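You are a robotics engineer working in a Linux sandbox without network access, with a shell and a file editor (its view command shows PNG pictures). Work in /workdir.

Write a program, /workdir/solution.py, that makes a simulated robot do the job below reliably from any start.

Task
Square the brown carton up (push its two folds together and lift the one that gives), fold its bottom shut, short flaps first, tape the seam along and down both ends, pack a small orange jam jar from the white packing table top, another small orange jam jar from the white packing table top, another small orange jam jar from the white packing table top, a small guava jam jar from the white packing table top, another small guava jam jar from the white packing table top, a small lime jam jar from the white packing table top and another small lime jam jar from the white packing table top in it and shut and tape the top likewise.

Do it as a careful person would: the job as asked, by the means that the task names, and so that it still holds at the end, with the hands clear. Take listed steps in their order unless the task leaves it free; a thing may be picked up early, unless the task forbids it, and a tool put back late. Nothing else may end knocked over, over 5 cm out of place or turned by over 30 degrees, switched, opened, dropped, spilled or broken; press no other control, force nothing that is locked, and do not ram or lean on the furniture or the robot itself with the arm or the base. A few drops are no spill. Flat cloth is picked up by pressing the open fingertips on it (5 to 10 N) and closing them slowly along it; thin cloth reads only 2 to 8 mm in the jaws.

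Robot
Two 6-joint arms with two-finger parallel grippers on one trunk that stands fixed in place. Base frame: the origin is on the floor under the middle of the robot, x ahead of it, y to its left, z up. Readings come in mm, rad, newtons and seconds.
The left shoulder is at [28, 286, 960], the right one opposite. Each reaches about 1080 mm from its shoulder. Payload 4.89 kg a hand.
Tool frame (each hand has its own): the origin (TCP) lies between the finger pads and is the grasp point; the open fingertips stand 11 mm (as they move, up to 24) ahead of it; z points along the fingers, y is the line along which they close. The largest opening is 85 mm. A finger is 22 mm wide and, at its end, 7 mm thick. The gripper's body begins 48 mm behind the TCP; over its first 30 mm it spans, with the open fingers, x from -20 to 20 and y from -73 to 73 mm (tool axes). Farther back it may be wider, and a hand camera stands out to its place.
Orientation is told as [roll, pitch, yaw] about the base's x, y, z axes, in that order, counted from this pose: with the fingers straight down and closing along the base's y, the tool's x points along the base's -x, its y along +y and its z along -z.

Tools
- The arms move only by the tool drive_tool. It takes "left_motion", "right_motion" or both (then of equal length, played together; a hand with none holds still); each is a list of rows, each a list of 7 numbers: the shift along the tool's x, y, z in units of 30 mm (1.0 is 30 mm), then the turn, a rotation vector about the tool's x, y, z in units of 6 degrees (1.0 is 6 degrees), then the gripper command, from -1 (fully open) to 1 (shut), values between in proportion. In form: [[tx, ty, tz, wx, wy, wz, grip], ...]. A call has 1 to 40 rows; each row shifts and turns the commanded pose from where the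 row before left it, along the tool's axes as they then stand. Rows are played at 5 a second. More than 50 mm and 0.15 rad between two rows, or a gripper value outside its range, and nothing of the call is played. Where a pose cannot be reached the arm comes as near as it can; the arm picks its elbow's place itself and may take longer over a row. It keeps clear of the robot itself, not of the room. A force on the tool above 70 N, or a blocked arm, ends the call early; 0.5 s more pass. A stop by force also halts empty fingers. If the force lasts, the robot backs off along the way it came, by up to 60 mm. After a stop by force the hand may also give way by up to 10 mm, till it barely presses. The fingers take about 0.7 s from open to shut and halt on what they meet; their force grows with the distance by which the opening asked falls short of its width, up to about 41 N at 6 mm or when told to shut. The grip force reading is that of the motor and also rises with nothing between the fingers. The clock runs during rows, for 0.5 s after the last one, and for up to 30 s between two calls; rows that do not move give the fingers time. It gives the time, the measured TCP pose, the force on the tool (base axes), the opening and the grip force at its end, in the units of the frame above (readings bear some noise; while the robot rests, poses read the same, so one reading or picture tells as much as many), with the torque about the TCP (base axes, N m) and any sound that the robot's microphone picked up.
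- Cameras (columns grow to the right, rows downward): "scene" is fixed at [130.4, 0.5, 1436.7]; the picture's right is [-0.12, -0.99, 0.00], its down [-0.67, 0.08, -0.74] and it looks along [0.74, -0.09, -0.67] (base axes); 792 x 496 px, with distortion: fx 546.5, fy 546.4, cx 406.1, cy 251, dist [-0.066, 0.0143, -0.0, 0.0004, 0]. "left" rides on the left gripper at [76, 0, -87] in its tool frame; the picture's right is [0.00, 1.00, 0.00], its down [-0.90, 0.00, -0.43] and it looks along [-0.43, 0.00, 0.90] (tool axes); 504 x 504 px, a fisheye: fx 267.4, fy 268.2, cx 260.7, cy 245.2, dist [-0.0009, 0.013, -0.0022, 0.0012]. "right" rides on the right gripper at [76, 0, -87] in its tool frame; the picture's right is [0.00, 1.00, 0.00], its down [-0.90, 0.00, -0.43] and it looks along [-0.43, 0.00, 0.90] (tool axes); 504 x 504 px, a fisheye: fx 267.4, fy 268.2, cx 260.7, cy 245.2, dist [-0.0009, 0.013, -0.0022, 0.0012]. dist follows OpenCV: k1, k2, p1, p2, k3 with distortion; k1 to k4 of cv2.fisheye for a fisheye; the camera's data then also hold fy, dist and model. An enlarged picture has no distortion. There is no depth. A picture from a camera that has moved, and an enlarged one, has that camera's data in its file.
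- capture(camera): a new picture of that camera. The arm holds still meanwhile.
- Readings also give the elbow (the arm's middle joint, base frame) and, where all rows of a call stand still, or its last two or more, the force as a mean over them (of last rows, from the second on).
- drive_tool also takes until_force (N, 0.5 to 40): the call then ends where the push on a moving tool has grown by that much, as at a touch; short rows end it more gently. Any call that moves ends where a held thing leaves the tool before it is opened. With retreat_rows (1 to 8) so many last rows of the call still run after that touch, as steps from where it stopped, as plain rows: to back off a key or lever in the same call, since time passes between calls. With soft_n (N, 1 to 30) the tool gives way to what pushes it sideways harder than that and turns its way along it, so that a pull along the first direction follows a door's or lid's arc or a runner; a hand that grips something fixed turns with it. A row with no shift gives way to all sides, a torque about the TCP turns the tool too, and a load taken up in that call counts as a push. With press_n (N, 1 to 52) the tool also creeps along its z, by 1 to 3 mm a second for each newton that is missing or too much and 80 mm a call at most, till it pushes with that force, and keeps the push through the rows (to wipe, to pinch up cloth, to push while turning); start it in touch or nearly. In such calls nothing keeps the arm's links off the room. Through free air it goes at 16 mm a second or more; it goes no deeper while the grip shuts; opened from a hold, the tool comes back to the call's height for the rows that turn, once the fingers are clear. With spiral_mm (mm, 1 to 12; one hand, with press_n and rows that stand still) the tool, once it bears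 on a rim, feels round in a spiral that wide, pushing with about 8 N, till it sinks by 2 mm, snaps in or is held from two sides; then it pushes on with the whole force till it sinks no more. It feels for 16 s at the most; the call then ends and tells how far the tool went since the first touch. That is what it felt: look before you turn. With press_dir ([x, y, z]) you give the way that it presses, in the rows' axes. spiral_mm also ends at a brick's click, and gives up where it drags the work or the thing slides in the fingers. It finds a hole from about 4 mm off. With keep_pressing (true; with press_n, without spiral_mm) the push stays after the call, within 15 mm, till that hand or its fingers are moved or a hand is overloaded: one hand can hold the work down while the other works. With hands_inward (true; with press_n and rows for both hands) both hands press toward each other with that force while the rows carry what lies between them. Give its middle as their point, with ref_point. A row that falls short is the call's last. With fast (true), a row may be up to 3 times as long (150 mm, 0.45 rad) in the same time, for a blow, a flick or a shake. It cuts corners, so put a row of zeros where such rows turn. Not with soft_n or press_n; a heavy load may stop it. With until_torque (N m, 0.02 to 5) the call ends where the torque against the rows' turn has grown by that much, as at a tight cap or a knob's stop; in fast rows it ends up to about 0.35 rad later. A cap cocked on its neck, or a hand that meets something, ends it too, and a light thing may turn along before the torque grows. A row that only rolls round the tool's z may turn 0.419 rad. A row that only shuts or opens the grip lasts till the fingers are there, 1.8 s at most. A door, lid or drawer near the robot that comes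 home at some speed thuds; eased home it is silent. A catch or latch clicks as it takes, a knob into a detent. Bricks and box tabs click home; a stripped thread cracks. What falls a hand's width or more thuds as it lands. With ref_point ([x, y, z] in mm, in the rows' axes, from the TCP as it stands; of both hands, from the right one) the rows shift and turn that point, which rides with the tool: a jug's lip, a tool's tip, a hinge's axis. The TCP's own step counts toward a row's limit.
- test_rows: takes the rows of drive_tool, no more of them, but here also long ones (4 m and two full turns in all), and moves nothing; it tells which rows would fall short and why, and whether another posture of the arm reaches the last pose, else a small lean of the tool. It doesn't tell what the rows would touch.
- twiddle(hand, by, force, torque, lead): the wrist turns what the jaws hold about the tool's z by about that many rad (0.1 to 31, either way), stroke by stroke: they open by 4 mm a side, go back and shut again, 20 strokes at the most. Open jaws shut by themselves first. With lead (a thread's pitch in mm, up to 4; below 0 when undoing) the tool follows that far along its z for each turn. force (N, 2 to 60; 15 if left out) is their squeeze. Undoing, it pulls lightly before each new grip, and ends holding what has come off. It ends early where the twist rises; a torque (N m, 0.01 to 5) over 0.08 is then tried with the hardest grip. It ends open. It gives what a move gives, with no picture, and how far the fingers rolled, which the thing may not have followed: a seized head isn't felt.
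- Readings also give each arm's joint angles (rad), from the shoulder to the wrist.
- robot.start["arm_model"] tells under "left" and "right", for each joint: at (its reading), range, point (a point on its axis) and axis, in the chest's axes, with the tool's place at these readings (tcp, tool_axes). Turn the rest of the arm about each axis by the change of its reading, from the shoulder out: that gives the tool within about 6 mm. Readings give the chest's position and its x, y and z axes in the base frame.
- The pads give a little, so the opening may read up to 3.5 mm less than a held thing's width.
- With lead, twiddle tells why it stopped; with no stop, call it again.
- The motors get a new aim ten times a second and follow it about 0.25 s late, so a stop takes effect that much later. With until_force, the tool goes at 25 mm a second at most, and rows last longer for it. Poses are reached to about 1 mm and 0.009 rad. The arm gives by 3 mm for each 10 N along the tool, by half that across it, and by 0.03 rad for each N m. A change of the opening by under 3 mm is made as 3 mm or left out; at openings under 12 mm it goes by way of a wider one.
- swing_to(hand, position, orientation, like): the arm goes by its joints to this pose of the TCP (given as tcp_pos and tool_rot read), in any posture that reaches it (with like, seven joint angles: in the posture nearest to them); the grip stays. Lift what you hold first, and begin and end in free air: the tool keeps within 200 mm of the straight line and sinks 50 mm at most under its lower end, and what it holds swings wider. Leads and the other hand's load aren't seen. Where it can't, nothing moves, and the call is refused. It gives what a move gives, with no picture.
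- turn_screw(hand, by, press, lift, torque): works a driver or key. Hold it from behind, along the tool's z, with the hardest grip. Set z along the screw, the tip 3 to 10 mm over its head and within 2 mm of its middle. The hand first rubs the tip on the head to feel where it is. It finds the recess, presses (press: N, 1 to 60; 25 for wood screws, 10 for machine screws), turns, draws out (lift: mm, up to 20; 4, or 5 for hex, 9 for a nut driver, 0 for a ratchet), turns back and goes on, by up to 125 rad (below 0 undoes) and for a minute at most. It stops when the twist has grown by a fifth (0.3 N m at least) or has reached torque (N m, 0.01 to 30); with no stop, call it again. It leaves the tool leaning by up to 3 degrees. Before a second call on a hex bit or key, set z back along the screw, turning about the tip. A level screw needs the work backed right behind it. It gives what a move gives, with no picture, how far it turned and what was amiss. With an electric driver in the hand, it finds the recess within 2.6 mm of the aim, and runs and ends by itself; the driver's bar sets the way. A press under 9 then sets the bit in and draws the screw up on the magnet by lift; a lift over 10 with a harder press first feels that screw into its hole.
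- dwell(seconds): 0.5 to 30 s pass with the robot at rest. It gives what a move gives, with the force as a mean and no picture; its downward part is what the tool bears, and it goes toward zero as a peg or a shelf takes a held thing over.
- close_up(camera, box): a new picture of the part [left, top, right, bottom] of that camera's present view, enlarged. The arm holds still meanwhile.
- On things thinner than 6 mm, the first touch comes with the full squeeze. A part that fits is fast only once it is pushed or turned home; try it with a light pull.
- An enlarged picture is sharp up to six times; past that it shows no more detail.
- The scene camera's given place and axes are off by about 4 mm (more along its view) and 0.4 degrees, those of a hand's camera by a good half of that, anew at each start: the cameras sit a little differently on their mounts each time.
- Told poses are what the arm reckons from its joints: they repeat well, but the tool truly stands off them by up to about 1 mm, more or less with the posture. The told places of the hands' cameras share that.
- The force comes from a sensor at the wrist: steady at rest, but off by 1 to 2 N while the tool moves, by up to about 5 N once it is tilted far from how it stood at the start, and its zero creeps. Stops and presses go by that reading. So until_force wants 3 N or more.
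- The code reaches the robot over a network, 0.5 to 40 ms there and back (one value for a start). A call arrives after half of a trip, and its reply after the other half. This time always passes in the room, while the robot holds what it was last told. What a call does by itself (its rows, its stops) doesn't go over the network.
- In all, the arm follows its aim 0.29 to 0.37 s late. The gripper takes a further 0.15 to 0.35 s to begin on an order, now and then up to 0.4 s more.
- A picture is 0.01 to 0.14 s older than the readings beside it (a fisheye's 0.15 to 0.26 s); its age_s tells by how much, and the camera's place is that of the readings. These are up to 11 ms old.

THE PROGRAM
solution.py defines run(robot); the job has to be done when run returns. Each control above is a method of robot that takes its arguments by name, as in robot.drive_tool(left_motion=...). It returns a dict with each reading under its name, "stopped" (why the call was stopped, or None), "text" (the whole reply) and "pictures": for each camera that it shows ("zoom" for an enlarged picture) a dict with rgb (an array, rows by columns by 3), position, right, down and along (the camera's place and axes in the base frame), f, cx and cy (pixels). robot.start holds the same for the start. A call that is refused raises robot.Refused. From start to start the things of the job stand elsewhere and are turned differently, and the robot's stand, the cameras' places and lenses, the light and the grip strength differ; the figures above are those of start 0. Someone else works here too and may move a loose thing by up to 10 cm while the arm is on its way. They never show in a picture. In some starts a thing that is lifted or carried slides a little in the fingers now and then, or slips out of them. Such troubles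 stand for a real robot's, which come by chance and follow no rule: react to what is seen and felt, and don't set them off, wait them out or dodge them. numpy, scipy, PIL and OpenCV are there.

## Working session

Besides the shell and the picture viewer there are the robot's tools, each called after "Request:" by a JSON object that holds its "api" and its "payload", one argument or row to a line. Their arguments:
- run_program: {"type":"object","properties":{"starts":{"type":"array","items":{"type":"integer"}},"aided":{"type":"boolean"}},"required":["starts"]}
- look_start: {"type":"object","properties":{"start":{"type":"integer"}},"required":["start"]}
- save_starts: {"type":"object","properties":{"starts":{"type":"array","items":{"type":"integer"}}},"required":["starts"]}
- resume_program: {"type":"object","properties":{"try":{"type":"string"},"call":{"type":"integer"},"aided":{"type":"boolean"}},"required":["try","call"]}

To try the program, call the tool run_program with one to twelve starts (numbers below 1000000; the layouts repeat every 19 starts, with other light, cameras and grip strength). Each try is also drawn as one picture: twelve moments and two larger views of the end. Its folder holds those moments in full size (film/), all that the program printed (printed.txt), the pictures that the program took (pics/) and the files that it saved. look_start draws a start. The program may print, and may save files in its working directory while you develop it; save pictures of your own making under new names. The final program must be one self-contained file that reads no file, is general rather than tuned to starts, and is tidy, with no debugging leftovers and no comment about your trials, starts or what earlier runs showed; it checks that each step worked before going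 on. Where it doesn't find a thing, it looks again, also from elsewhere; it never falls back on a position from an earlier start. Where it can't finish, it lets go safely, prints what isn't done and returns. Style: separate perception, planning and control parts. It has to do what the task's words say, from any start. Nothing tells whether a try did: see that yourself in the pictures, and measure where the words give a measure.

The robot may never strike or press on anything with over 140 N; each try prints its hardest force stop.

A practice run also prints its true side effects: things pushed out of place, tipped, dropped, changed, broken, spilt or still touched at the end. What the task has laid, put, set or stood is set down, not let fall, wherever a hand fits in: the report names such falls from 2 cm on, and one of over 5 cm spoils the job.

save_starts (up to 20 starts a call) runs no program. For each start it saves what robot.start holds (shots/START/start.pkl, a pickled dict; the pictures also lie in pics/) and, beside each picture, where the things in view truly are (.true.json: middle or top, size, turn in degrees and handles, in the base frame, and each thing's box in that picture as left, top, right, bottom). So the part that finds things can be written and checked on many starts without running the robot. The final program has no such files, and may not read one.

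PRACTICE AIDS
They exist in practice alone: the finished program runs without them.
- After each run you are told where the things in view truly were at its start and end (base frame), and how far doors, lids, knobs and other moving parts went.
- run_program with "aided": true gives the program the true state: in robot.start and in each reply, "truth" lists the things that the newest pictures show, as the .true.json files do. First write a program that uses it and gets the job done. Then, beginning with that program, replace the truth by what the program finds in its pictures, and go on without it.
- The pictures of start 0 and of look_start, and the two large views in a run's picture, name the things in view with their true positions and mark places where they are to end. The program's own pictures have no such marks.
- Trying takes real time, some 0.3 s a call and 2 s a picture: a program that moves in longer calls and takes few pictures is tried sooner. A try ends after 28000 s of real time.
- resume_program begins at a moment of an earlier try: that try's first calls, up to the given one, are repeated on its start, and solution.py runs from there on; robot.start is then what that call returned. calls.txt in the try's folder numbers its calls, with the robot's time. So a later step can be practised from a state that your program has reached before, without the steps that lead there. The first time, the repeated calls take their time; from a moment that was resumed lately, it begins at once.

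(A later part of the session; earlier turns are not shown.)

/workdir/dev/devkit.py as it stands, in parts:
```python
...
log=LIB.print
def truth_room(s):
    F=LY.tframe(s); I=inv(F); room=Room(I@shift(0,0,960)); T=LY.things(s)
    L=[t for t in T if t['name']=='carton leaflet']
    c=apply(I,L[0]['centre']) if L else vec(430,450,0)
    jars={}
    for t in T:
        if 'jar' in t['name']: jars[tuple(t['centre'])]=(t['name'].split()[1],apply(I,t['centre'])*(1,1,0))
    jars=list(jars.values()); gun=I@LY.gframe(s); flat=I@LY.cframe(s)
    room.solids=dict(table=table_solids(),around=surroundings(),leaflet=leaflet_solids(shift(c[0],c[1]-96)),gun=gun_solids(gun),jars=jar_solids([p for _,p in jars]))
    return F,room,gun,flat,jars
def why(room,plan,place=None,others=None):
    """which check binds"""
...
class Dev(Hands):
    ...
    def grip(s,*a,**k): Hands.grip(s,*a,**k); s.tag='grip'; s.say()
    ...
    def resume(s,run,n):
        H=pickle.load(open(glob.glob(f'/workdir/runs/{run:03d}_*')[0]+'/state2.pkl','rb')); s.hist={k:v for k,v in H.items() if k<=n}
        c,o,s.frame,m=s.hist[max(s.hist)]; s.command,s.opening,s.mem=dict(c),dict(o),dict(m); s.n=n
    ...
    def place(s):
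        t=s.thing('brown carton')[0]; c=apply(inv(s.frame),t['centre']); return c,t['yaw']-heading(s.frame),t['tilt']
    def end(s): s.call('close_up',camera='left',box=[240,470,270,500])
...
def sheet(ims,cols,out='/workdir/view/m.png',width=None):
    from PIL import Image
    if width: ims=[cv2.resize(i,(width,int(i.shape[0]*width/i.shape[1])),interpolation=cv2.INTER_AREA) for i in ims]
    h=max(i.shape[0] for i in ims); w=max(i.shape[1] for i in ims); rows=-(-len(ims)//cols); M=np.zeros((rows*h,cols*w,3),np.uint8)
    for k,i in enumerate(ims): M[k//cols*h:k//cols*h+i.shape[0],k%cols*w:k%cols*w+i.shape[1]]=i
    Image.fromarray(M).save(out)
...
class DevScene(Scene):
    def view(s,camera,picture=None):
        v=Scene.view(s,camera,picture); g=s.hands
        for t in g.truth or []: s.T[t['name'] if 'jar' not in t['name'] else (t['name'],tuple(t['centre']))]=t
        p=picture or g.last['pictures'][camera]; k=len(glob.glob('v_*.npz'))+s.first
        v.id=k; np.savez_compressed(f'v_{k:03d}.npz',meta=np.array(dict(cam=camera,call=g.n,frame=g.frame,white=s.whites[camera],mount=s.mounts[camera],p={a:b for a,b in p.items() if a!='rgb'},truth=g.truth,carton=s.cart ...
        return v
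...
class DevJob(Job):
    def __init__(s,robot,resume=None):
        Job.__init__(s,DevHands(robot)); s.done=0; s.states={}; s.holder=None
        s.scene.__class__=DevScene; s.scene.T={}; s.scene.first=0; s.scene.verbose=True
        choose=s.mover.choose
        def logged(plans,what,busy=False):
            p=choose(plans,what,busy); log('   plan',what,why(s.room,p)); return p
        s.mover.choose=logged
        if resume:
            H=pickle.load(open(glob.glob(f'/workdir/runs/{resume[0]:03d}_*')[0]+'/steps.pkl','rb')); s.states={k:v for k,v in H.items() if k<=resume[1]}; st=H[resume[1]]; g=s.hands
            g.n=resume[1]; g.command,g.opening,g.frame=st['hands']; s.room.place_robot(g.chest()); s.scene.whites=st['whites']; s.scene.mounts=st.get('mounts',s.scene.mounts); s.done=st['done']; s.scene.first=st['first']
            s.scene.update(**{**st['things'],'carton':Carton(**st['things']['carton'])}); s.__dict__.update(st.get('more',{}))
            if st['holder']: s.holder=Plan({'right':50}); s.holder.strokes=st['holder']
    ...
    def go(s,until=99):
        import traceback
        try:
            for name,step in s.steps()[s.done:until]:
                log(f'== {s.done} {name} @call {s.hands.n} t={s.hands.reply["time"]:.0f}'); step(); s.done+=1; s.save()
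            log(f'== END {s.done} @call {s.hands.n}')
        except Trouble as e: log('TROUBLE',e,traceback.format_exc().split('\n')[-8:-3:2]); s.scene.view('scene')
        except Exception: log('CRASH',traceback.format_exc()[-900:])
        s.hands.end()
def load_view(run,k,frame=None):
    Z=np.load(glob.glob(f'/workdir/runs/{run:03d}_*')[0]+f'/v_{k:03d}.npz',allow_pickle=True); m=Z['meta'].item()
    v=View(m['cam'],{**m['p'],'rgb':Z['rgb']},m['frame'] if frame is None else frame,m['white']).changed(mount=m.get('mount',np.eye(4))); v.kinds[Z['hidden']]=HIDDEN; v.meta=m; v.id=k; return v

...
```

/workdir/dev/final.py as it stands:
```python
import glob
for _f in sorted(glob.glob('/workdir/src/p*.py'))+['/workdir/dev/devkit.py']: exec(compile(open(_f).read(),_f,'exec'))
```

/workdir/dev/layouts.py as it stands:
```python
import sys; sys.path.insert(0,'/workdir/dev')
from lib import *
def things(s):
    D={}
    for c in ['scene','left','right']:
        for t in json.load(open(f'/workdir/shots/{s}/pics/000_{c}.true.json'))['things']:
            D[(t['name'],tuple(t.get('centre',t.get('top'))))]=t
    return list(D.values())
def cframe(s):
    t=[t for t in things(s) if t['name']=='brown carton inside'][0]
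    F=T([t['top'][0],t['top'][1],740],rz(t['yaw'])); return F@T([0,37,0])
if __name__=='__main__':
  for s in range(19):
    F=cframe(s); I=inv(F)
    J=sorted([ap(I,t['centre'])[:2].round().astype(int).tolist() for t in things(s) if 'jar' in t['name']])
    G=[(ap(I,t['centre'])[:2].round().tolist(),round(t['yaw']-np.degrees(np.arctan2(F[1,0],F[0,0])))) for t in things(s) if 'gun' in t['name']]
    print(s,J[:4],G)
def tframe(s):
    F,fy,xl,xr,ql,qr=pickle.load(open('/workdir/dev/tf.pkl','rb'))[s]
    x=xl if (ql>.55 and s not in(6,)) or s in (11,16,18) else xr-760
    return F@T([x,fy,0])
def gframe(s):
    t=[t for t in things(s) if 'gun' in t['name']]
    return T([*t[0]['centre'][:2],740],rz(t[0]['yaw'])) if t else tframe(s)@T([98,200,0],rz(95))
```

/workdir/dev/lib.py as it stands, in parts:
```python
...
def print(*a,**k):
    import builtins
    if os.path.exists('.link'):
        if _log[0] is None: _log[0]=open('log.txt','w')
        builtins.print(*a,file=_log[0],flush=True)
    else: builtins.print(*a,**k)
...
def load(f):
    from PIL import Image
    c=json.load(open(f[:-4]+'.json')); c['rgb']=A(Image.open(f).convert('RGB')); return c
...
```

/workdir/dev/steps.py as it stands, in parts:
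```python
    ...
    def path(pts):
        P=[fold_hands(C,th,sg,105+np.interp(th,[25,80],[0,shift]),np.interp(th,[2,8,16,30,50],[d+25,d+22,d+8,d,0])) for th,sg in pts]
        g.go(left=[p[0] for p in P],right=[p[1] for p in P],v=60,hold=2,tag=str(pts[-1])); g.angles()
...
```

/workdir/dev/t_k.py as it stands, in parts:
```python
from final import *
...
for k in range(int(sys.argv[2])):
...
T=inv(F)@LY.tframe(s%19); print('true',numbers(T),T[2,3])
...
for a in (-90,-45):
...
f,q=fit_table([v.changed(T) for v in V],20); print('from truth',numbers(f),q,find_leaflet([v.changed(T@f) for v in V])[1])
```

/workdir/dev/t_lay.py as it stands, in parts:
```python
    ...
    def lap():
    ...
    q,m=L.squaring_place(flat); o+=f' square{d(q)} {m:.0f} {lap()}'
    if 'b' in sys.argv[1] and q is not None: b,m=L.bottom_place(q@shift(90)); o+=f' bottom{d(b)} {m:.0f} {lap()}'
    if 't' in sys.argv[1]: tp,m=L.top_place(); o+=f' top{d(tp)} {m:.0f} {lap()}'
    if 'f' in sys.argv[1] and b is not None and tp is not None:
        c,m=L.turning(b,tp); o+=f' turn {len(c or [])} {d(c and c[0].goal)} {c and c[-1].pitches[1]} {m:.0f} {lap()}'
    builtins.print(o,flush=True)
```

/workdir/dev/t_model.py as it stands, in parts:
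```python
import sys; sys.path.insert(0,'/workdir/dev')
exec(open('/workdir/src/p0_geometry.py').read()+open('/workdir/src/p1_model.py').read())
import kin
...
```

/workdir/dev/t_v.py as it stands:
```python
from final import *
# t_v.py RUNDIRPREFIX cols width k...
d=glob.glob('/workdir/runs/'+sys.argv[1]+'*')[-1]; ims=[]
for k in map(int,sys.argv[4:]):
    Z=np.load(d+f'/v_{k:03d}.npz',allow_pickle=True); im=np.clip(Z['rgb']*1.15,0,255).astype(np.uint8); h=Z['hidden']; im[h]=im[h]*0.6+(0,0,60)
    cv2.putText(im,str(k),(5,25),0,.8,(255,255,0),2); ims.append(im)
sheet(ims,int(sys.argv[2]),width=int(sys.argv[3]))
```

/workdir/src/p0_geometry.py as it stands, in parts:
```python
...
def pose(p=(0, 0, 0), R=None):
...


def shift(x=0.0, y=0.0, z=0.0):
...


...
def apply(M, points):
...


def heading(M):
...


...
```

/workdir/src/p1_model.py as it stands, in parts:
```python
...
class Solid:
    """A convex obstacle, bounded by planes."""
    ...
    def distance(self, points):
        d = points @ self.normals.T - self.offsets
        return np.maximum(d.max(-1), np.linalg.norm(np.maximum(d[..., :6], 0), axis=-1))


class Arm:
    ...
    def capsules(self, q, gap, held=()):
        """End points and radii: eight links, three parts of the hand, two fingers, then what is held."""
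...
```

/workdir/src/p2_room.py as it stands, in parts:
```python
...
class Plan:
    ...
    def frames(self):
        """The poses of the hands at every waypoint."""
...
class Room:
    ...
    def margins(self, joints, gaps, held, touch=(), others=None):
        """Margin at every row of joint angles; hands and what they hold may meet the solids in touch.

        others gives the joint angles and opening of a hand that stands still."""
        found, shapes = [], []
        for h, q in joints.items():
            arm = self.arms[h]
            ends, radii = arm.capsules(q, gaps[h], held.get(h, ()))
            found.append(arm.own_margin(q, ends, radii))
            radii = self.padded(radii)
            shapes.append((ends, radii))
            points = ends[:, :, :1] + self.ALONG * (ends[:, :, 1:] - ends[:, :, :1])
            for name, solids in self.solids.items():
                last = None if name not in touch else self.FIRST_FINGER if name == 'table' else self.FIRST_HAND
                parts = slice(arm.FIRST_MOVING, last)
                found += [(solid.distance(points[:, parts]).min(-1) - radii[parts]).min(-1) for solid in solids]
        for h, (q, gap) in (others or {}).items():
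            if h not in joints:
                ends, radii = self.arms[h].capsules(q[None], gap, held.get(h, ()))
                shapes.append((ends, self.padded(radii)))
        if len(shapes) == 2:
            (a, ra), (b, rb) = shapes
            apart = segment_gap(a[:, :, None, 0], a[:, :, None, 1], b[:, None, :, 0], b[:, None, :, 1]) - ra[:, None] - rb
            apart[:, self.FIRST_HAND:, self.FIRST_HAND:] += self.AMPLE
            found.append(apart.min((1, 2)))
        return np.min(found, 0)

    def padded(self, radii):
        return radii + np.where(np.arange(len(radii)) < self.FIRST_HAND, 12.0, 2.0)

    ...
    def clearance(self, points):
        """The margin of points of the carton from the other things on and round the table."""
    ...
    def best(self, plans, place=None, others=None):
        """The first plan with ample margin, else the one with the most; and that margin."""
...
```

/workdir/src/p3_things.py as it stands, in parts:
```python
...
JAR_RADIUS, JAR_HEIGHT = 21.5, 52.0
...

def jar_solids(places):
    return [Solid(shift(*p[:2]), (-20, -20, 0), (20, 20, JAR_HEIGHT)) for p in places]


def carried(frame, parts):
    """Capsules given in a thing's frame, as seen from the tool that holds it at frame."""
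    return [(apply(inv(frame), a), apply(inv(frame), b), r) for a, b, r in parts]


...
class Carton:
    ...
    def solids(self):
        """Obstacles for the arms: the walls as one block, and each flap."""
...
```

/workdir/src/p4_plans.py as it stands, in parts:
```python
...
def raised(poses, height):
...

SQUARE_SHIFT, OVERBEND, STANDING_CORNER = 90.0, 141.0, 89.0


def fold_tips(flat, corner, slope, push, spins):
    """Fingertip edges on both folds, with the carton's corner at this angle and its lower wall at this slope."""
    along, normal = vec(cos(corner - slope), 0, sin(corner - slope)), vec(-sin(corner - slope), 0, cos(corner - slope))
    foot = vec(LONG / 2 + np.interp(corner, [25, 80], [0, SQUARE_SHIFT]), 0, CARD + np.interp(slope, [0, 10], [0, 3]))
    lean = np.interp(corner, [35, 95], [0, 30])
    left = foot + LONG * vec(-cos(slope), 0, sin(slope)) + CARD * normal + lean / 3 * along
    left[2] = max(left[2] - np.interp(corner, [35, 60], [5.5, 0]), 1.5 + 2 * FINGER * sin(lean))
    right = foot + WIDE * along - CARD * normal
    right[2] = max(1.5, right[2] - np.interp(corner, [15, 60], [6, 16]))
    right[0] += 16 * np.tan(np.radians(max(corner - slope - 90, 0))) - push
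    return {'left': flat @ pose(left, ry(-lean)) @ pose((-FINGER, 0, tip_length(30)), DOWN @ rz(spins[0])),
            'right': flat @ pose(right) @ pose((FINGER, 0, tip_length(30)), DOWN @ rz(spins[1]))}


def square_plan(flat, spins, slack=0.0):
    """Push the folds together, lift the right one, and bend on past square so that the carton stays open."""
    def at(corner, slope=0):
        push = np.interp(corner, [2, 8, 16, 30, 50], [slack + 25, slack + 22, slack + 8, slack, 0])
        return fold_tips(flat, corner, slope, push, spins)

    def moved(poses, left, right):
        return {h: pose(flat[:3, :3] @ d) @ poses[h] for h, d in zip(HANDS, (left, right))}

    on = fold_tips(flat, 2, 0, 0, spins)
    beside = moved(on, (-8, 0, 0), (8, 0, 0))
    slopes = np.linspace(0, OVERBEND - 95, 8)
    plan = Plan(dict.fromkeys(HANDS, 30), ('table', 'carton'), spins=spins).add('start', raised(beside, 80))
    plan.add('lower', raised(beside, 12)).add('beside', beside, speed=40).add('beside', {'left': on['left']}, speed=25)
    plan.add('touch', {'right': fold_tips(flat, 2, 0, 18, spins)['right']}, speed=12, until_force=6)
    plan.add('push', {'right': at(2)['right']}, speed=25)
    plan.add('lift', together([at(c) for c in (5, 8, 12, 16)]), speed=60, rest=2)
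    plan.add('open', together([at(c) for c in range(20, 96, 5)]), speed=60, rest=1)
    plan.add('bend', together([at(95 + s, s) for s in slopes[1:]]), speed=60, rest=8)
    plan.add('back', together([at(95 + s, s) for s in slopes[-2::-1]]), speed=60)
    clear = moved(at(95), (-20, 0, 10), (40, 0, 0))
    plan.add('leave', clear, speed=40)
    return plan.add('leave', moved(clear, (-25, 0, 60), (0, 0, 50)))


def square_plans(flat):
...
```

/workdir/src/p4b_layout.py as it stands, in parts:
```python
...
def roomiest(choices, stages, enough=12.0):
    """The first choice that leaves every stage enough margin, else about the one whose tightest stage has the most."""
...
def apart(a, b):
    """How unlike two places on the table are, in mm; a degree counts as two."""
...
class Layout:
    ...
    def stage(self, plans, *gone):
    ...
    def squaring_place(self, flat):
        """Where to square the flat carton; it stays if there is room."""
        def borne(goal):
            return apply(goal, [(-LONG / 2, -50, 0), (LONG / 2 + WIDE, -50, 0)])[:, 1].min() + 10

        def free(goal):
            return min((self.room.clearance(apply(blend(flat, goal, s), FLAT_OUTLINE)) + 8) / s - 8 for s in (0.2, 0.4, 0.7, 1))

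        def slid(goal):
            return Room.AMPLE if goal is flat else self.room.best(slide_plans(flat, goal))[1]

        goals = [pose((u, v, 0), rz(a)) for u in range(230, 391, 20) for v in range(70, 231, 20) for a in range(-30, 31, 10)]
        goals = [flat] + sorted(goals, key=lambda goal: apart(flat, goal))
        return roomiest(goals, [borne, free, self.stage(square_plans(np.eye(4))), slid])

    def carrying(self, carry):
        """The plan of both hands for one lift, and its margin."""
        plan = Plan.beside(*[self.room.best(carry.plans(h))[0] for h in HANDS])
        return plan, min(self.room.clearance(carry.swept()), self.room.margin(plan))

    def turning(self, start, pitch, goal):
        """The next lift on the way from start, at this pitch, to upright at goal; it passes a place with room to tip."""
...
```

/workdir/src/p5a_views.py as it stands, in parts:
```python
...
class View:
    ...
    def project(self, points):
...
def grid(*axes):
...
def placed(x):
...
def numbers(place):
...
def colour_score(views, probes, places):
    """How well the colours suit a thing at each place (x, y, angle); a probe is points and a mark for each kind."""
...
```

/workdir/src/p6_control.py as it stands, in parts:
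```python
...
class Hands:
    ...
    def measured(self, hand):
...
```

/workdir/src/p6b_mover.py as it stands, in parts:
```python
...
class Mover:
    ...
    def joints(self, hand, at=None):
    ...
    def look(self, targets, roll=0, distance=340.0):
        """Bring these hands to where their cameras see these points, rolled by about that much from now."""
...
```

View /workdir/view/m.png

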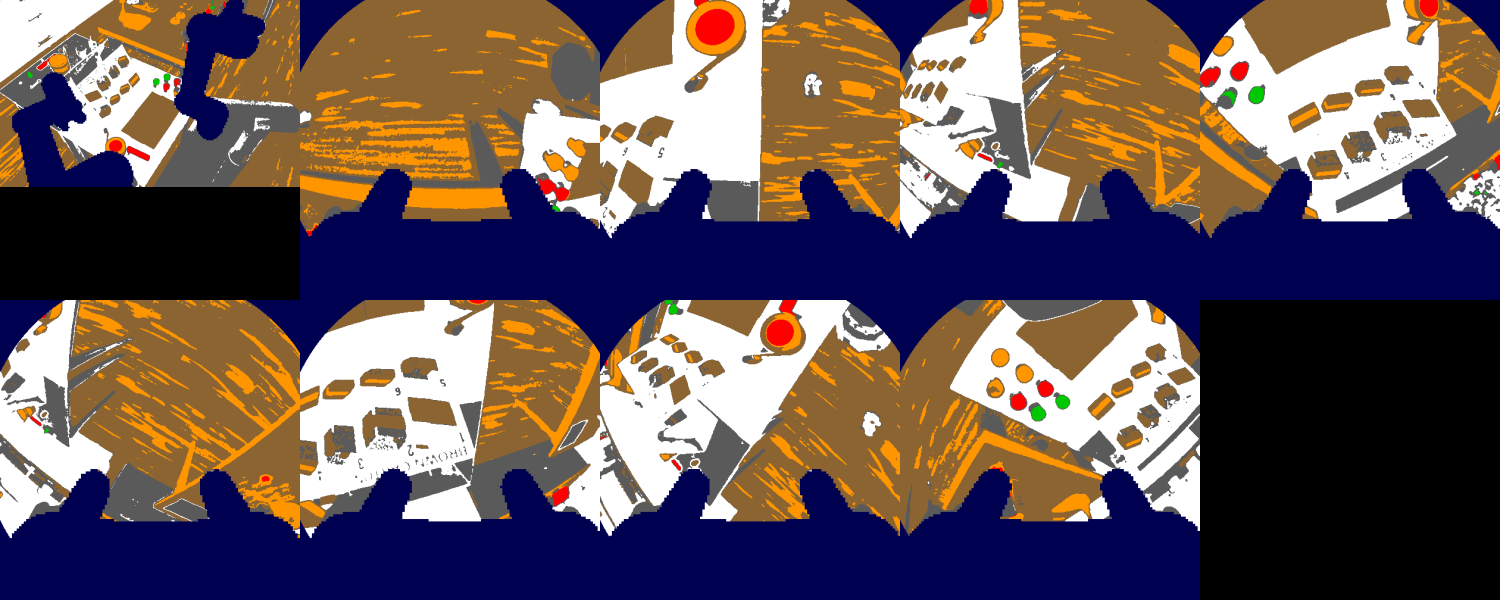

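```bash
cd /workdir/dev && export OMP_NUM_THREADS=1 OPENBLAS_NUM_THREADS=1 && cat >> t_k.py <<'E'
length, depth = TABLE_SIZE
points = grid(np.arange(-length / 2 - 100, length / 2 + 101, 40), np.arange(-depth / 2 - 260, 100, 40), 0)
inset = np.minimum(length / 2 - np.abs(points[:, 0]), points[:, 1] + depth / 2)
probes = [(points[(inset > 0) & (inset < 130)], {WHITE: 1, RED: 1, GREEN: 1, BROWN: 0.2}), (points[inset < 0], {WHITE: -3})]
np.set_printoptions(precision=2)
for dv in range(-60,400,40):
    x=numbers(T@f@shift(length/2,depth/2+dv))[None]; print(dv,[colour_score(V,[p],x)[0].round(2) for p in probes],np.array([colour_score([v],probes[1:],x)[0] for v in V]))
E
python t_k.py 048_start13 9 | tail -12
```

```text
-60 [np.float64(0.19), np.float64(-0.02)] [-0.1   0.   -0.01  0.    0.   -0.05  0.   -0.03  0.  ]
-20 [np.float64(0.23), np.float64(-0.02)] [-0.06  0.   -0.03 -0.01  0.   -0.06  0.   -0.03  0.  ]
20 [np.float64(0.25), np.float64(-0.06)] [-0.22 -0.09 -0.03 -0.01  0.   -0.08  0.   -0.03 -0.09]
60 [np.float64(0.28), np.float64(-0.1)] [-0.37 -0.18 -0.03 -0.03  0.   -0.09  0.   -0.03 -0.17]
100 [np.float64(0.33), np.float64(-0.12)] [-0.4  -0.23 -0.03 -0.05  0.   -0.1   0.   -0.05 -0.22]
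140 [np.float64(0.38), np.float64(-0.15)] [-0.42 -0.28 -0.03 -0.09 -0.01 -0.11  0.   -0.11 -0.27]
180 [np.float64(0.44), np.float64(-0.18)] [-0.46 -0.31 -0.04 -0.15 -0.04 -0.13  0.   -0.2  -0.32]
220 [np.float64(0.52), np.float64(-0.22)] [-0.52 -0.33 -0.06 -0.18 -0.09 -0.14  0.   -0.27 -0.37]
260 [np.float64(0.58), np.float64(-0.25)] [-0.57 -0.34 -0.09 -0.19 -0.17 -0.17  0.   -0.31 -0.43]
300 [np.float64(0.64), np.float64(-0.26)] [-0.47 -0.27 -0.13 -0.23 -0.24 -0.19 -0.04 -0.37 -0.42]
340 [np.float64(0.58), np.float64(-0.39)] [-0.55 -0.27 -0.28 -0.42 -0.46 -0.26 -0.18 -0.59 -0.54]
380 [np.float64(0.52), np.float64(-0.56)] [-0.75 -0.27 -0.43 -0.68 -0.69 -0.31 -0.38 -0.83 -0.68]
```

```bash
cd /workdir && python - <<'E'
def sub(f,a,b,n=1):
    s=open(f).read(); assert s.count(a)>=1,(f,a); open(f,'w').write(s.replace(a,b) if n==0 else s.replace(a,b,n))
sub('dev/devkit.py',"glob.glob(f'/workdir/runs/{resume[0]:03d}_*')[0]","rundir(resume[0])")
sub('dev/devkit.py',"Z=np.load(glob.glob(f'/workdir/runs/{run:03d}_*')[0]+","Z=np.load(rundir(run)+")
sub('dev/devkit.py',"def truth_room(s):","def rundir(r): return f'/workdir/runs/{r}' if type(r)==str else glob.glob(f'/workdir/runs/{r:03d}_*')[0]\ndef truth_room(s):")
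sub('dev/devkit.py',"log('TROUBLE',e,traceback.format_exc().split('\\n')[-8:-3:2])","log('TROUBLE',str(e)[:150],[f'{f.name}:{f.lineno}' for f in traceback.extract_tb(e.__traceback__)[1:]])")
E
cat > go <<'E'
#!/bin/bash
# go until [rundir call]  -> writes the dev stub
if [ -n "$2" ]; then R=",resume=('$2',$3)"; fi
cat > /workdir/solution.py <<P
import sys; sys.path.insert(0,'/workdir/dev')
from final import *
def run(robot): DevJob(robot$R).go($1)
P
E
cat > solution.py <<'E'
import sys; sys.path.insert(0,'/workdir/dev')
from final import *
def run(robot):
    j=DevJob(robot,resume=('048_start5',228)); g=j.hands; g.command={h:g.measured(h) for h in HANDS}; g.opening['right']=0
    g.grip({'right':64},2); j.scene.view('right')
    for t,roll,d in (((630,60,20),0,300),((630,60,20),100,260),((600,150,20),100,340)):
        j.mover.look({'right':vec(*t)},roll,d); j.scene.view('right')
    log([t for t in g.truth if 'orange' in t['name']]); log(g.frame)
    g.end()
E
tail -3 runs/048_start5/calls.txt | cut -c1-100
```

```text
250 492.6 s drive_tool
251 492.6 s capture
252 492.8 s close_up
```

Request:
{"api": "resume_program", "payload": {
  "try": "048_start5",
  "call": 250,
  "aided": true
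}}

```text
start 5: the program ran to its end; ended at 504 s after 9 calls; force stops 0; side effects: none; picture: runs/049_start5/film.png
truly, at the start (base frame, mm): brown carton middle [585.0, 152.0, 742.0], turned -22.0 degrees; small orange jam jar middle [807.0, -137.0, 766.0], turned -57.0 degrees; brown carton inside top [571.0, 118.0, 813.0], turned -22.0 degrees; small orange jam jar middle [673.0, -82.0, 766.0], turned -61.0 degrees; small orange jam jar middle [776.0, -71.0, 766.0], turned -47.0 degrees; small guava jam jar middle [834.0, -14.0, 766.0], turned -49.0 degrees; small guava jam jar middle [858.0, -87.0, 766.0], turned -56.0 degrees; small lime jam jar middle [964.0, -6.0, 766.0], turned -32.0 degrees; small lime jam jar middle [878.0, 40.0, 766.0], turned -64.0 degrees; carton leaflet middle [891.0, 279.0, 873.0], turned -42.0 degrees; brown carton front top flap middle [614.0, 225.0, 742.0], turned to 0.0 degrees (shut 90.0, open 0.0); brown carton left top flap middle [580.0, 235.0, 748.0], turned to 0.0 degrees (shut 90.0, open 0.0); ice pop mould middle [968.0, -190.0, 942.0], turned -41.0 degrees; brown carton back top flap middle [744.0, 173.0, 751.0], turned to 0.0 degrees (shut 90.0, open 0.0); brown carton left wall middle [552.0, 165.0, 748.0], turned to 2.0 degrees (shut 90.0, open 0.0); red tape gun middle [444.0, 323.0, 769.0], turned 51.0 degrees
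truly, at the end (base frame, mm): brown carton middle [670.0, 34.0, 785.0], turned -120.0 degrees; small orange jam jar middle [645.0, 136.0, 773.0], turned 157.0 degrees; brown carton inside top [608.0, 70.0, 748.0], turned -120.0 degrees; small orange jam jar middle [569.0, 4.0, 773.0], turned 148.0 degrees; small orange jam jar middle [756.0, -105.0, 761.0], turned -41.0 degrees; small guava jam jar middle [834.0, -14.0, 766.0], turned -49.0 degrees; small guava jam jar middle [858.0, -87.0, 766.0], turned -56.0 degrees; small lime jam jar middle [964.0, -6.0, 766.0], turned -32.0 degrees; small lime jam jar middle [878.0, 40.0, 766.0], turned -64.0 degrees; brown carton back top flap middle [521.0, 119.0, 850.0], turned to -51.8 degrees (shut 90.0, open 0.0); brown carton left top flap middle [675.0, 187.0, 846.0], turned to -52.1 degrees (shut 90.0, open 0.0); ice pop mould middle [968.0, -190.0, 942.0], turned -41.0 degrees; brown carton front top flap middle [691.0, 22.0, 854.0], turned to -43.5 degrees (shut 90.0, open 0.0); brown carton left wall middle [661.0, 163.0, 785.0], turned to 89.9 degrees (shut 90.0, open 0.0); brown carton back wall middle [545.0, 105.0, 785.0], turned to 90.1 degrees (shut 90.0, open 0.0); brown carton right top flap middle [541.0, -47.0, 846.0], turned to -51.8 degrees (shut 90.0, open 0.0)
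truly, parts that move: brown carton front top flap turns from 90 (shut) to 0 (open) degrees: 0 at the start, -96.4 to 4.8 on the way, -43.5 at the end; brown carton left top flap turns from 90 (shut) to 0 (open) degrees: 0 at the start, -97.6 to 0 on the way, -52.1 at the end; brown carton back top flap turns from 90 (shut) to 0 (open) degrees: 0 at the start, -97.3 to 3.2 on the way, -51.8 at the end; brown carton left wall turns from 90 (shut) to 0 (open) degrees: 2 at the start, 2 to 135 on the way, 89.9 at the end; brown carton left bottom flap turns from 90 (shut) to 0 (open) degrees: 0 at the start, -0.5 to 103.5 on the way, 89.8 at the end; brown carton back bottom flap turns from 90 (shut) to 0 (open) degrees: 0 at the start, 0 to 91.1 on the way, 90.1 at the end; brown carton back wall turns from 90 (shut) to 0 (open) degrees: 178 at the start, 45 to 178 on the way, 90.1 at the end; brown carton front bottom flap turns from 90 (shut) to 0 (open) degrees: 0 at the start, 0 to 90.1 on the way, 90 at the end
```

```bash
cd /workdir
tail -3 runs/049_start5/log.txt | cut -c1-900; ls runs/049_start5/*.npz; cd dev; rm -f ../view/m.png; python t_v.py 049_start5 4 375 $(ls ../runs/049_start5/v_*.npz | sed 's/.*v_0*//;s/.npz//')
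```

```text
 [ -0.7   0.7   0.  267. ]
 [  0.    0.    1.  740. ]
 [  0.    0.    0.    1. ]]
runs/049_start5/v_063.npz
runs/049_start5/v_064.npz
runs/049_start5/v_065.npz
runs/049_start5/v_066.npz
```

View /workdir/view/m.png

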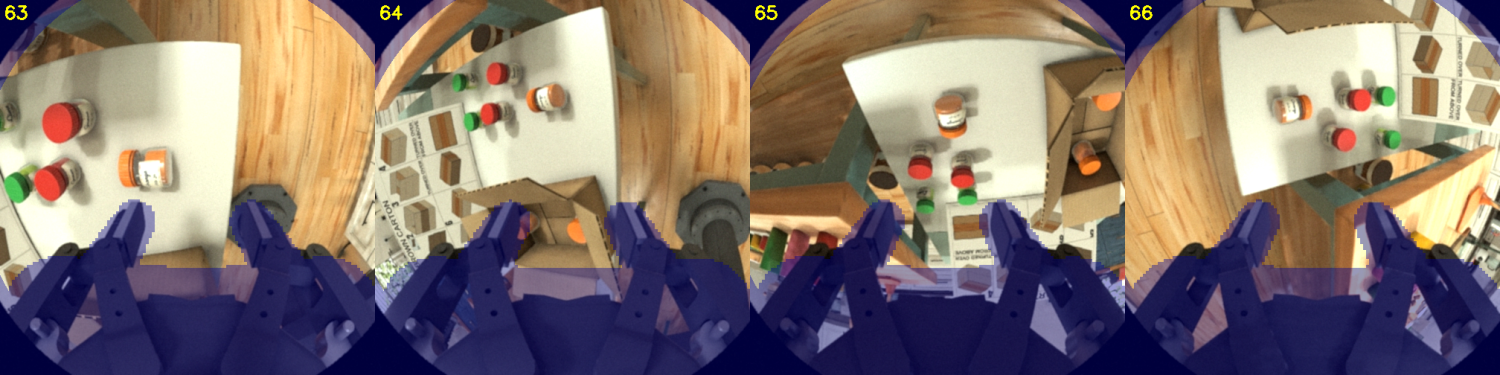

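```bash
cd /workdir/dev && export OMP_NUM_THREADS=1 OPENBLAS_NUM_THREADS=1; grep -o "{'name': 'small orange[^}]*}" ../runs/049_start5/log.txt | tail -3 | cut -c1-400; rm -f ../view/m.png; cat > t_l.py <<'E'
from final import *
ims=[]
for k in (63,64,65,66):
    v=load_view('049_start5',k); F=v.meta['frame']; t=[t for t in v.meta['truth'] if 'orange' in t['name'] and t['centre'][2]<763][0]; c=apply(inv(F),t['centre']); 
    p=v.project(c).astype(int); r=int(60*v.focal[0]/np.linalg.norm(c-v.place))
    ims.append(cv2.resize(np.clip(v.rgb[p[1]-r:p[1]+r,p[0]-r:p[0]+r],0,255).astype(np.uint8),(360,360),interpolation=cv2.INTER_CUBIC))
print(c,t['yaw']-heading(F),t.get('tilt')); sheet(ims,4)
E
python t_l.py
```

```text
{'name': 'small orange jam jar', 'centre': [645.0, 136.0, 773.0], 'size': [43.0, 43.0, 52.0], 'yaw': 157.0, 'tilt': 0, 'foot_top_z': [747.0, 799.0]}
{'name': 'small orange jam jar', 'centre': [569.0, 4.0, 773.0], 'size': [43.0, 43.0, 52.0], 'yaw': 148.0, 'tilt': 0, 'foot_top_z': [747.0, 799.0]}
{'name': 'small orange jam jar', 'centre': [756.0, -105.0, 761.0], 'size': [43.0, 43.0, 52.0], 'yaw': -41.0, 'tilt': 92, 'foot_top_z': [733.0, 789.0]}
[624.9  99.2  21. ] 4.026874908553452 92
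```

View /workdir/view/m.png

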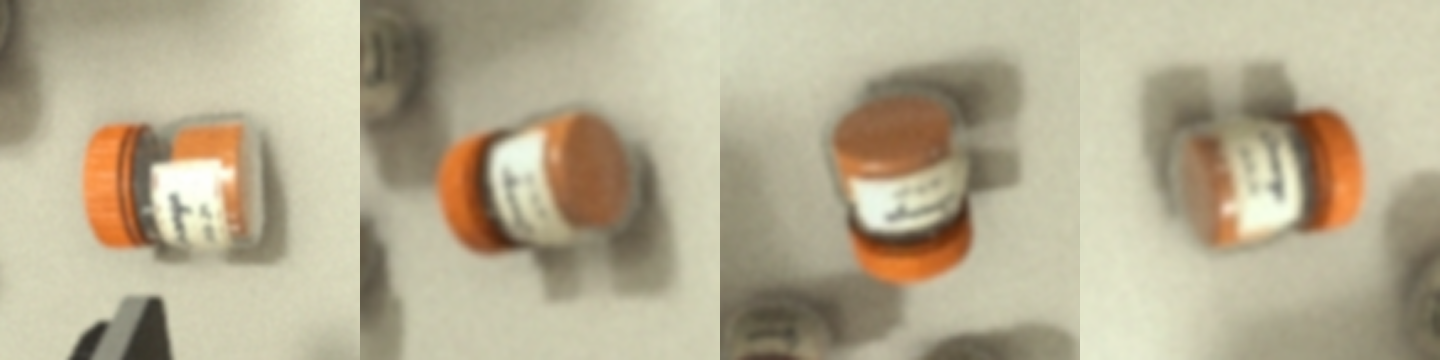

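```bash
cd /workdir && cat > dev/ed.py <<'E'
def sub(f,a,b,n=1):
    f='/workdir/'+f; s=open(f).read(); assert s.count(a)>=1,(f,a); open(f,'w').write(s.replace(a,b) if n==0 else s.replace(a,b,n))
def between(f,a,z,b):
    """replace from a up to (not including) z"""
    f='/workdir/'+f; s=open(f).read(); i=s.index(a); j=s.index(z,i+1) if z else len(s); open(f,'w').write(s[:i]+b+s[j:])
E
cd dev && export OMP_NUM_THREADS=1 OPENBLAS_NUM_THREADS=1 && python - <<'E'
from ed import *
sub('src/p2_room.py','self.FIRST_HAND, 12.0, 2.0)','self.FIRST_HAND, 12.0, 8.0)')
sub('src/p2_room.py','apart[:, self.FIRST_HAND:, self.FIRST_HAND:] += self.AMPLE','apart[:, self.FIRST_HAND:, self.FIRST_HAND:] += self.AMPLE + 12')
between('src/p3_things.py','def jar_solids','def carried','''def jar_solids(places):
    corners = [rz(angle)[0] for angle in range(45, 360, 90)]
    return [Solid(shift(*p[:2]), (-JAR_RADIUS, -JAR_RADIUS, 0), (JAR_RADIUS, JAR_RADIUS, JAR_HEIGHT),
                  [(n, JAR_RADIUS * n) for n in corners]) for p in places]


''')
sub('src/p1_model.py','return np.maximum(d.max(-1), np.linalg.norm(np.maximum(d[..., :6], 0), axis=-1))',
'''if self.cut:
            return d.max(-1)
        return np.maximum(d.max(-1), np.linalg.norm(np.maximum(d, 0), axis=-1))''') if 0 else None
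E
sed -n '/^class Solid/,/^class Arm/p' ../src/p1_model.py | head -20; (python t_lay.py s 0 1 2 3 4 5 6 7 8 9 & python t_lay.py s 10 11 12 13 14 15 16 17 18; wait) | sort -n
```

```text
class Solid:
    """A convex obstacle, bounded by planes."""

    def __init__(self, frame, low, high, cuts=()):
        planes = [(-np.eye(3)[i], -low[i]) for i in range(3)] + [(np.eye(3)[i], high[i]) for i in range(3)]
        planes += [(unit(n), unit(n) @ p) for n, p in cuts]
        self.normals = np.array([frame[:3, :3] @ n for n, _ in planes])
        self.offsets = np.array([d for _, d in planes]) + self.normals @ frame[:3, 3]

    def distance(self, points):
        d = points @ self.normals.T - self.offsets
        return np.maximum(d.max(-1), np.linalg.norm(np.maximum(d[..., :6], 0), axis=-1))


class Arm:
0 flat(307,171,5) square(290,90,20) 5 [9s]
1 flat(309,147,-3) square(290,110,30) -0 [9s]
2 flat(328,116,1) square(290,90,20) 2 [7s]
3 flat(307,247,-1) square(290,90,30) 2 [10s]
4 flat(314,109,-7) square(290,70,20) -3 [7s]
5 flat(313,159,23) square(310,130,30) 5 [8s]
6 flat(342,183,19) square(310,170,10) -1 [9s]
7 flat(310,241,-12) square(390,170,-10) -4 [9s]
8 flat(305,183,0) square(310,110,30) 8 [11s]
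9 flat(336,135,-8) square(310,110,30) 14 [7s]
10 flat(332,184,-6) square(310,90,30) 1 [10s]
11 flat(344,128,-4) square(310,110,30) 12 [7s]
12 flat(314,106,10) square(290,110,30) 3 [8s]
13 flat(302,186,0) square(310,110,30) 8 [12s]
14 flat(310,161,-4) square(310,110,30) -0 [9s]
15 flat(312,110,24) square(312,110,24) 5 [10s]
16 flat(324,198,-9) square(310,90,30) -0 [12s]
17 flat(309,203,-2) square(310,190,-30) -3 [8s]
18 flat(313,177,-26) square(290,70,20) -3 [12s]
```

```bash
cd /workdir/dev && export OMP_NUM_THREADS=1 OPENBLAS_NUM_THREADS=1 && cat > t_m.py <<'E'
from final import *
P=list(square_plans(np.eye(4)))
for s in map(int,sys.argv[1:]):
    F,room,gun,flat,jars=truth_room(s); o=f'{s} '
    for v,a in ((100,0),(140,0),(180,0),(110,20)):
        R=[(room.best(P,pose((u,v,0),rz(a))),u) for u in range(270,330,4)]; (p,m),u=max(R,key=lambda r:r[0][1])
        o+=f'| {u} {m:.0f} ({why(room,p,pose((u-5,v,0),rz(a)))}/{why(room,p,pose((u+5,v,0),rz(a)))}) '
    builtins.print(o,flush=True)
E
(python t_m.py 0 1 2 3 4 6 7 & python t_m.py 10 14 16 17 18 13; wait) | sort -n
```

```text
0 | 302 -5 (l gun -5/r jars -6) | 298 -5 (l gun -5/r jars -8) | 298 -6 (l gun -6/r jars -8) | 302 -2 (l gun -4/r jars -5) 
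1 | 274 -5 (l gun -5/l gun -5) | 302 -0 (l gun -3/r jars -3) | 310 -10 (l gun -13/r jars -13) | 306 6 (l gun 3/r jars 5) 
2 | 290 -5 (l gun -5/l gun -5) | 310 -2 (l gun -4/r jars -3) | 314 -6 (l gun -7/r jars -7) | 314 2 (l gun -1/r jars -1) 
3 | 282 -5 (l gun -5/l gun -5) | 298 -3 (l gun -5/r jars -5) | 306 -8 (l gun -10/r jars -13) | 306 1 (l gun -2/r jars -2) 
4 | 278 -5 (l gun -6/r jars -5) | 294 -5 (l gun -5/r jars -8) | 282 -15 (l gun -15/r jars -16) | 290 -5 (l gun -5/r jars -8) 
6 | 286 -5 (l gun -5/l gun -5) | 310 -2 (l gun -4/r jars -4) | 322 -10 (l gun -11/r jars -13) | 322 5 (l gun 3/r jars 4) 
7 | 274 -10 (l gun -12/r jars -13) | 270 -7 (l gun -12/r jars -9) | 274 -14 (l gun -14/r jars -16) | 282 -5 (l gun -5/r jars -5) 
10 | 286 -5 (l gun -7/l gun -5) | 314 -3 (l gun -5/r jars -5) | 306 -6 (l gun -6/r jars -10) | 318 2 (l gun -1/r jars 0) 
13 | 318 -16 (r self -18/pair -17) | 310 -3 (l gun -4/r jars -8) | 310 -5 (l gun -6/r jars -8) | 314 1 (l gun -1/r jars -2) 
14 | 278 -5 (l gun -8/r jars -7) | 294 -5 (l gun -5/r jars -7) | 298 -13 (l gun -13/r jars -17) | 294 -5 (l gun -5/r jars -6) 
16 | 290 -7 (l gun -11/r jars -11) | 294 -5 (l gun -5/l gun -5) | 302 -5 (l gun -5/r jars -9) | 318 -3 (l gun -3/r jars -4) 
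17 | 290 -5 (l gun -6/l gun -5) | 290 -5 (l gun -5/l gun -5) | 306 -9 (l gun -9/r jars -12) | 314 -2 (l gun -4/r jars -3) 
18 | 326 -23 (r self -25/r self -22) | 298 -4 (l gun -4/r jars -8) | 306 -11 (l gun -14/r jars -13) | 310 4 (l gun 3/r jars 1) 
```

```bash
cd /workdir/dev && export OMP_NUM_THREADS=1 OPENBLAS_NUM_THREADS=1 && python - <<'E'
from ed import *
sub('src/p4_plans.py','beside = moved(on, (-8, 0, 0), (8, 0, 0))','beside = moved(on, (-5, 0, 0), (5, 0, 0))')
sub('src/p4_plans.py',"""    plan.add('lower', raised(beside, 12)).add('beside', beside, speed=40).add('beside', {'left': on['left']}, speed=25)""",
"""    plan.add('lower', raised(beside, 60)).add('lower', raised(beside, 3), speed=25, guard=8)
    plan.add('beside', beside, speed=25).add('beside', {'left': on['left']}, speed=25)""")
between('src/p4b_layout.py','        goals = [pose((u, v, 0), rz(a)) for u','    def carrying','''        def midway(v, angle):
            row = [pose((u, v, 0), rz(angle)) for u in range(250, 411, 4)]
            return max(row, key=lambda goal: min(self.room.clearance(apply(goal, FOLD_FINGERS)), 18) - apart(flat, goal) / 200)

        goals = [flat] + sorted((midway(v, a) for v in range(70, 231, 15) for a in range(-30, 31, 6)), key=lambda g: apart(flat, g))
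        return roomiest(goals, [borne, free, self.stage(square_plans(np.eye(4))), slid], 2.0)

''')
sub('src/p4_plans.py','def fold_tips(',"""FOLD_FINGERS = np.array([(x, y, 45) for x in (-LONG / 2 - 27, LONG / 2 + WIDE + 27) for y in (-32, -16, 0, 16, 32)])


def fold_tips(""")
sub('src/p4_plans.py','STANDING_CORNER = 90.0, 141.0, 89.0\n\n\nFOLD','STANDING_CORNER = 90.0, 141.0, 89.0\nFOLD')
E
(python t_lay.py s 0 1 2 3 4 5 6 7 8 9 & python t_lay.py s 10 11 12 13 14 15 16 17 18; wait) | sort -n
```

```text
0 flat(307,171,5) square(306,175,-30) -0 [4s]
1 flat(309,147,-3) square(302,115,30) -0 [4s]
2 flat(328,116,1) square(306,70,18) 0 [2s]
3 flat(307,247,-1) square(306,100,24) 6 [3s]
4 flat(314,109,-7) square(286,70,12) -5 [4s]
5 flat(313,159,23) square(310,130,30) 5 [2s]
6 flat(342,183,19) square(310,115,18) -2 [4s]
7 flat(310,241,-12) square(290,190,-30) -6 [4s]
8 flat(305,183,0) square(306,115,30) 8 [4s]
9 flat(336,135,-8) square(318,145,12) 5 [2s]
10 flat(332,184,-6) square(306,100,30) 7 [5s]
11 flat(344,128,-4) square(314,130,-12) 2 [1s]
12 flat(314,106,10) square(294,115,-18) -2 [2s]
13 flat(302,186,0) square(302,115,30) 8 [4s]
14 flat(310,161,-4) square(302,115,30) -0 [4s]
15 flat(312,110,24) square(312,110,24) 6 [1s]
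16 flat(324,198,-9) square(306,115,30) -1 [2s]
17 flat(309,203,-2) square(310,190,-30) -3 [3s]
18 flat(313,177,-26) square(302,85,24) -3 [4s]
```

```bash
cd /workdir/dev && export OMP_NUM_THREADS=1 OPENBLAS_NUM_THREADS=1 && cat >> devkit.py <<'E'
CAPS=['b0','b1','upper','elb','fore','w1','w2','w3','knuck','cam','box','f1','f2','h0','h1','h2']
def where(room,plan,name,place=None):
    out=[]; names=[plan.strokes[0][0]]+[n for n,p,_ in plan.strokes[1:] for _ in range(max(map(len,p.values())))]
    for h,P in plan.frames.items():
        A=room.arms[h]; q,b=A.joints(P if place is None else place@P); e,r=A.capsules(q,plan.gaps[h],plan.held.get(h,())); r=room.padded(r)
        pts=e[:,:,:1]+room.ALONG*(e[:,:,1:]-e[:,:,:1])
        for i,s in enumerate(room.solids[name]):
            d=(s.distance(pts).min(-1)-r)[:,4:]; k=np.unravel_index(d.argmin(),d.shape); out.append((d.min(),f'{h[0]} {name}{i} {names[k[0]]}:{k[0]} {CAPS[k[1]+4]} {d.min():.0f}'))
    return min(out)[1]
E
cat > t_m.py <<'E'
from final import *
for s,g in ((4,(286,70,12)),(7,(290,190,-30)),(17,(310,190,-30)),(18,(302,85,24)),(12,(294,115,-18)),(6,(310,115,18)),(16,(298,140,0))):
    F,room,gun,flat,jars=truth_room(s)
    for sp in ((0,0),(180,0),(0,180)):
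        p=square_plan(placed(g),sp); print(s,sp,why(room,p),'|',where(room,p,'gun'),'|',where(room,p,'jars'))
E
python t_m.py
```

```text
4 (0, 0) l gun -5 | l gun0 open:26 cam -5 | r jars1 beside:3 f2 1
4 (180, 0) r jars 1 | l gun0 beside:3 f2 7 | r jars1 beside:3 f2 1
4 (0, 180) l gun -5 | l gun0 open:26 cam -5 | r jars1 beside:3 f1 1
7 (0, 0) l gun -6 | l gun1 open:26 cam -6 | r jars2 beside:3 knuck 10
7 (180, 0) l gun 5 | l gun1 beside:3 knuck 5 | r jars2 beside:3 knuck 10
7 (0, 180) l gun -6 | l gun1 open:26 cam -6 | r jars2 beside:3 knuck 10
17 (0, 0) l gun -3 | l gun1 leave:41 cam -3 | r jars0 beside:3 knuck 11
17 (180, 0) r jars 11 | l gun1 beside:3 knuck 12 | r jars0 beside:3 knuck 11
17 (0, 180) l gun -3 | l gun1 leave:41 cam -3 | r jars0 beside:3 knuck 11
18 (0, 0) l self 7 | l gun0 open:26 cam 10 | r jars1 beside:3 knuck 7
18 (180, 0) l lim6 -2 | l gun0 beside:3 knuck 25 | r jars1 beside:3 knuck 7
18 (0, 180) l self 7 | l gun0 open:26 cam 10 | r jars1 beside:3 knuck 7
12 (0, 0) l gun -2 | l gun1 open:26 cam -2 | r jars2 beside:3 knuck 16
12 (180, 0) r jars 16 | l gun0 beside:3 knuck 18 | r jars2 beside:3 knuck 16
12 (0, 180) l gun -2 | l gun1 open:26 cam -2 | r jars2 beside:3 knuck 16
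6 (0, 0) l gun -2 | l gun0 open:26 cam -2 | r jars1 beside:3 knuck 9
6 (180, 0) l lim6 -3 | l gun0 beside:3 knuck 25 | r jars1 beside:3 knuck 9
6 (0, 180) l gun -2 | l gun0 open:26 cam -2 | r jars1 beside:3 knuck 9
16 (0, 0) l gun -5 | l gun0 open:26 cam -5 | r jars0 lower:2 f1 3
16 (180, 0) r jars 3 | l gun0 beside:3 f1 9 | r jars0 lower:2 f1 3
16 (0, 180) l gun -5 | l gun0 open:26 cam -5 | r jars0 lower:2 f2 3
```

```bash
cd /workdir/dev && export OMP_NUM_THREADS=1 OPENBLAS_NUM_THREADS=1 && python - <<'E'
from ed import *
sub('src/p4_plans.py','STANDING_CORNER = 90.0, 141.0','STANDING_CORNER = 115.0, 141.0')
sub('src/p4b_layout.py','slid], 2.0)','slid], 4.0)')
sub('dev/t_lay.py','q@shift(90)','q@shift(SQUARE_SHIFT)')
between('dev/t_lay.py',"    if 'f' in",'    builtins.print',"""    if 'f' in sys.argv[1] and b is not None and tp is not None:
        p,pitch=b,0
        for i in range(5):
            c=L.turning(p,pitch,tp)
            if c is None: o+=' NONE'; break
            p,pitch=c.goal,c.pitches[1]; o+=f' ->{d(p)}{pitch} {L.carrying(c)[1]:.0f}'
            if abs(pitch)==180 and apart(p,tp)<5: break
        o+=lap()
""")
E
(timeout 560 python t_lay.py sbtf 0 2 4 6 8 10 12 14 16 18 & timeout 560 python t_lay.py sbtf 1 3 5 7 9 11 13 15 17; wait) | sort -n
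```

```text
0 flat(307,171,5) square(306,160,-30) 4 [1s] bottom(340,108,85) 14 [1s] top(310,108,95) 9 [4s] ->(430,141,70)90 8 ->(430,141,70)180 9 ->(310,108,95)180 9[2s]
1 flat(309,147,-3) square(290,145,0) 5 [1s] bottom(280,138,105) 14 [1s] top(280,138,105) 9 [5s] ->(310,114,80)-90 19 ->(280,138,105)-180 10[27s]
2 flat(328,116,1) square(302,160,-30) 4 [1s] bottom(430,128,95) 14 [2s] top(430,118,105) 8 [5s] ->(430,141,70)90 20 ->(430,118,105)180 8[80s]
3 flat(307,247,-1) square(298,205,-24) 9 [1s] bottom(430,108,85) 14 [1s] top(370,108,95) 9 [5s] ->(430,121,70)90 13 ->(370,108,95)180 6[8s]
4 flat(314,109,-7) square(290,190,-30) 0 [3s] bottom(430,108,95) 12 [1s] top(370,118,105) 8 [5s] ->(400,141,70)90 20 ->(370,118,105)180 6[93s]
5 flat(313,159,23) square(290,160,18) 7 [1s] bottom(400,128,95) 14 [2s] top(400,118,105) 9 [5s] ->(370,141,70)90 29 ->(370,141,70)180 9 ->(400,118,105)180 9[9s]
6 flat(342,183,19) square(302,160,6) 6 [1s] bottom(400,128,85) 12 [1s] top(400,108,95) 8 [5s] ->(400,141,70)90 7 ->(400,108,95)180 8[76s]
7 flat(310,241,-12) square(298,205,-30) -5 [1s] bottom(250,108,95) 12 [3s] top(370,128,95) 7 [6s] ->(370,141,70)0 27 ->(370,141,70)90 41 ->(370,128,95)180 8[234s]
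8 flat(305,183,0) square(302,175,6) 6 [1s] bottom(310,132,150) 13 [1s] top(310,195,140) 4 [37s] ->(280,143,115)-90 3 ->(280,143,115)-180 5 ->(310,195,140)-180 8[112s]
9 flat(336,135,-8) square(306,145,-6) 9 [1s] bottom(430,138,105) 14 [0s] top(430,138,105) 9 [4s] ->(400,166,70)0 41 ->(400,166,70)90 25 ->(430,138,105)180 10[12s]
10 flat(332,184,-6) square(302,160,0) 5 [1s] bottom(400,118,105) 14 [2s] top(430,118,105) 8 [6s] ->(430,121,70)90 16 ->(430,121,70)180 9 ->(430,118,105)180 11[9s]
12 flat(314,106,10) square(294,100,-6) 5 [1s] bottom(340,138,105) 14 [1s] top(340,118,105) 9 [5s] ->(370,125,60)90 22 ->(340,118,105)180 6[19s]
```

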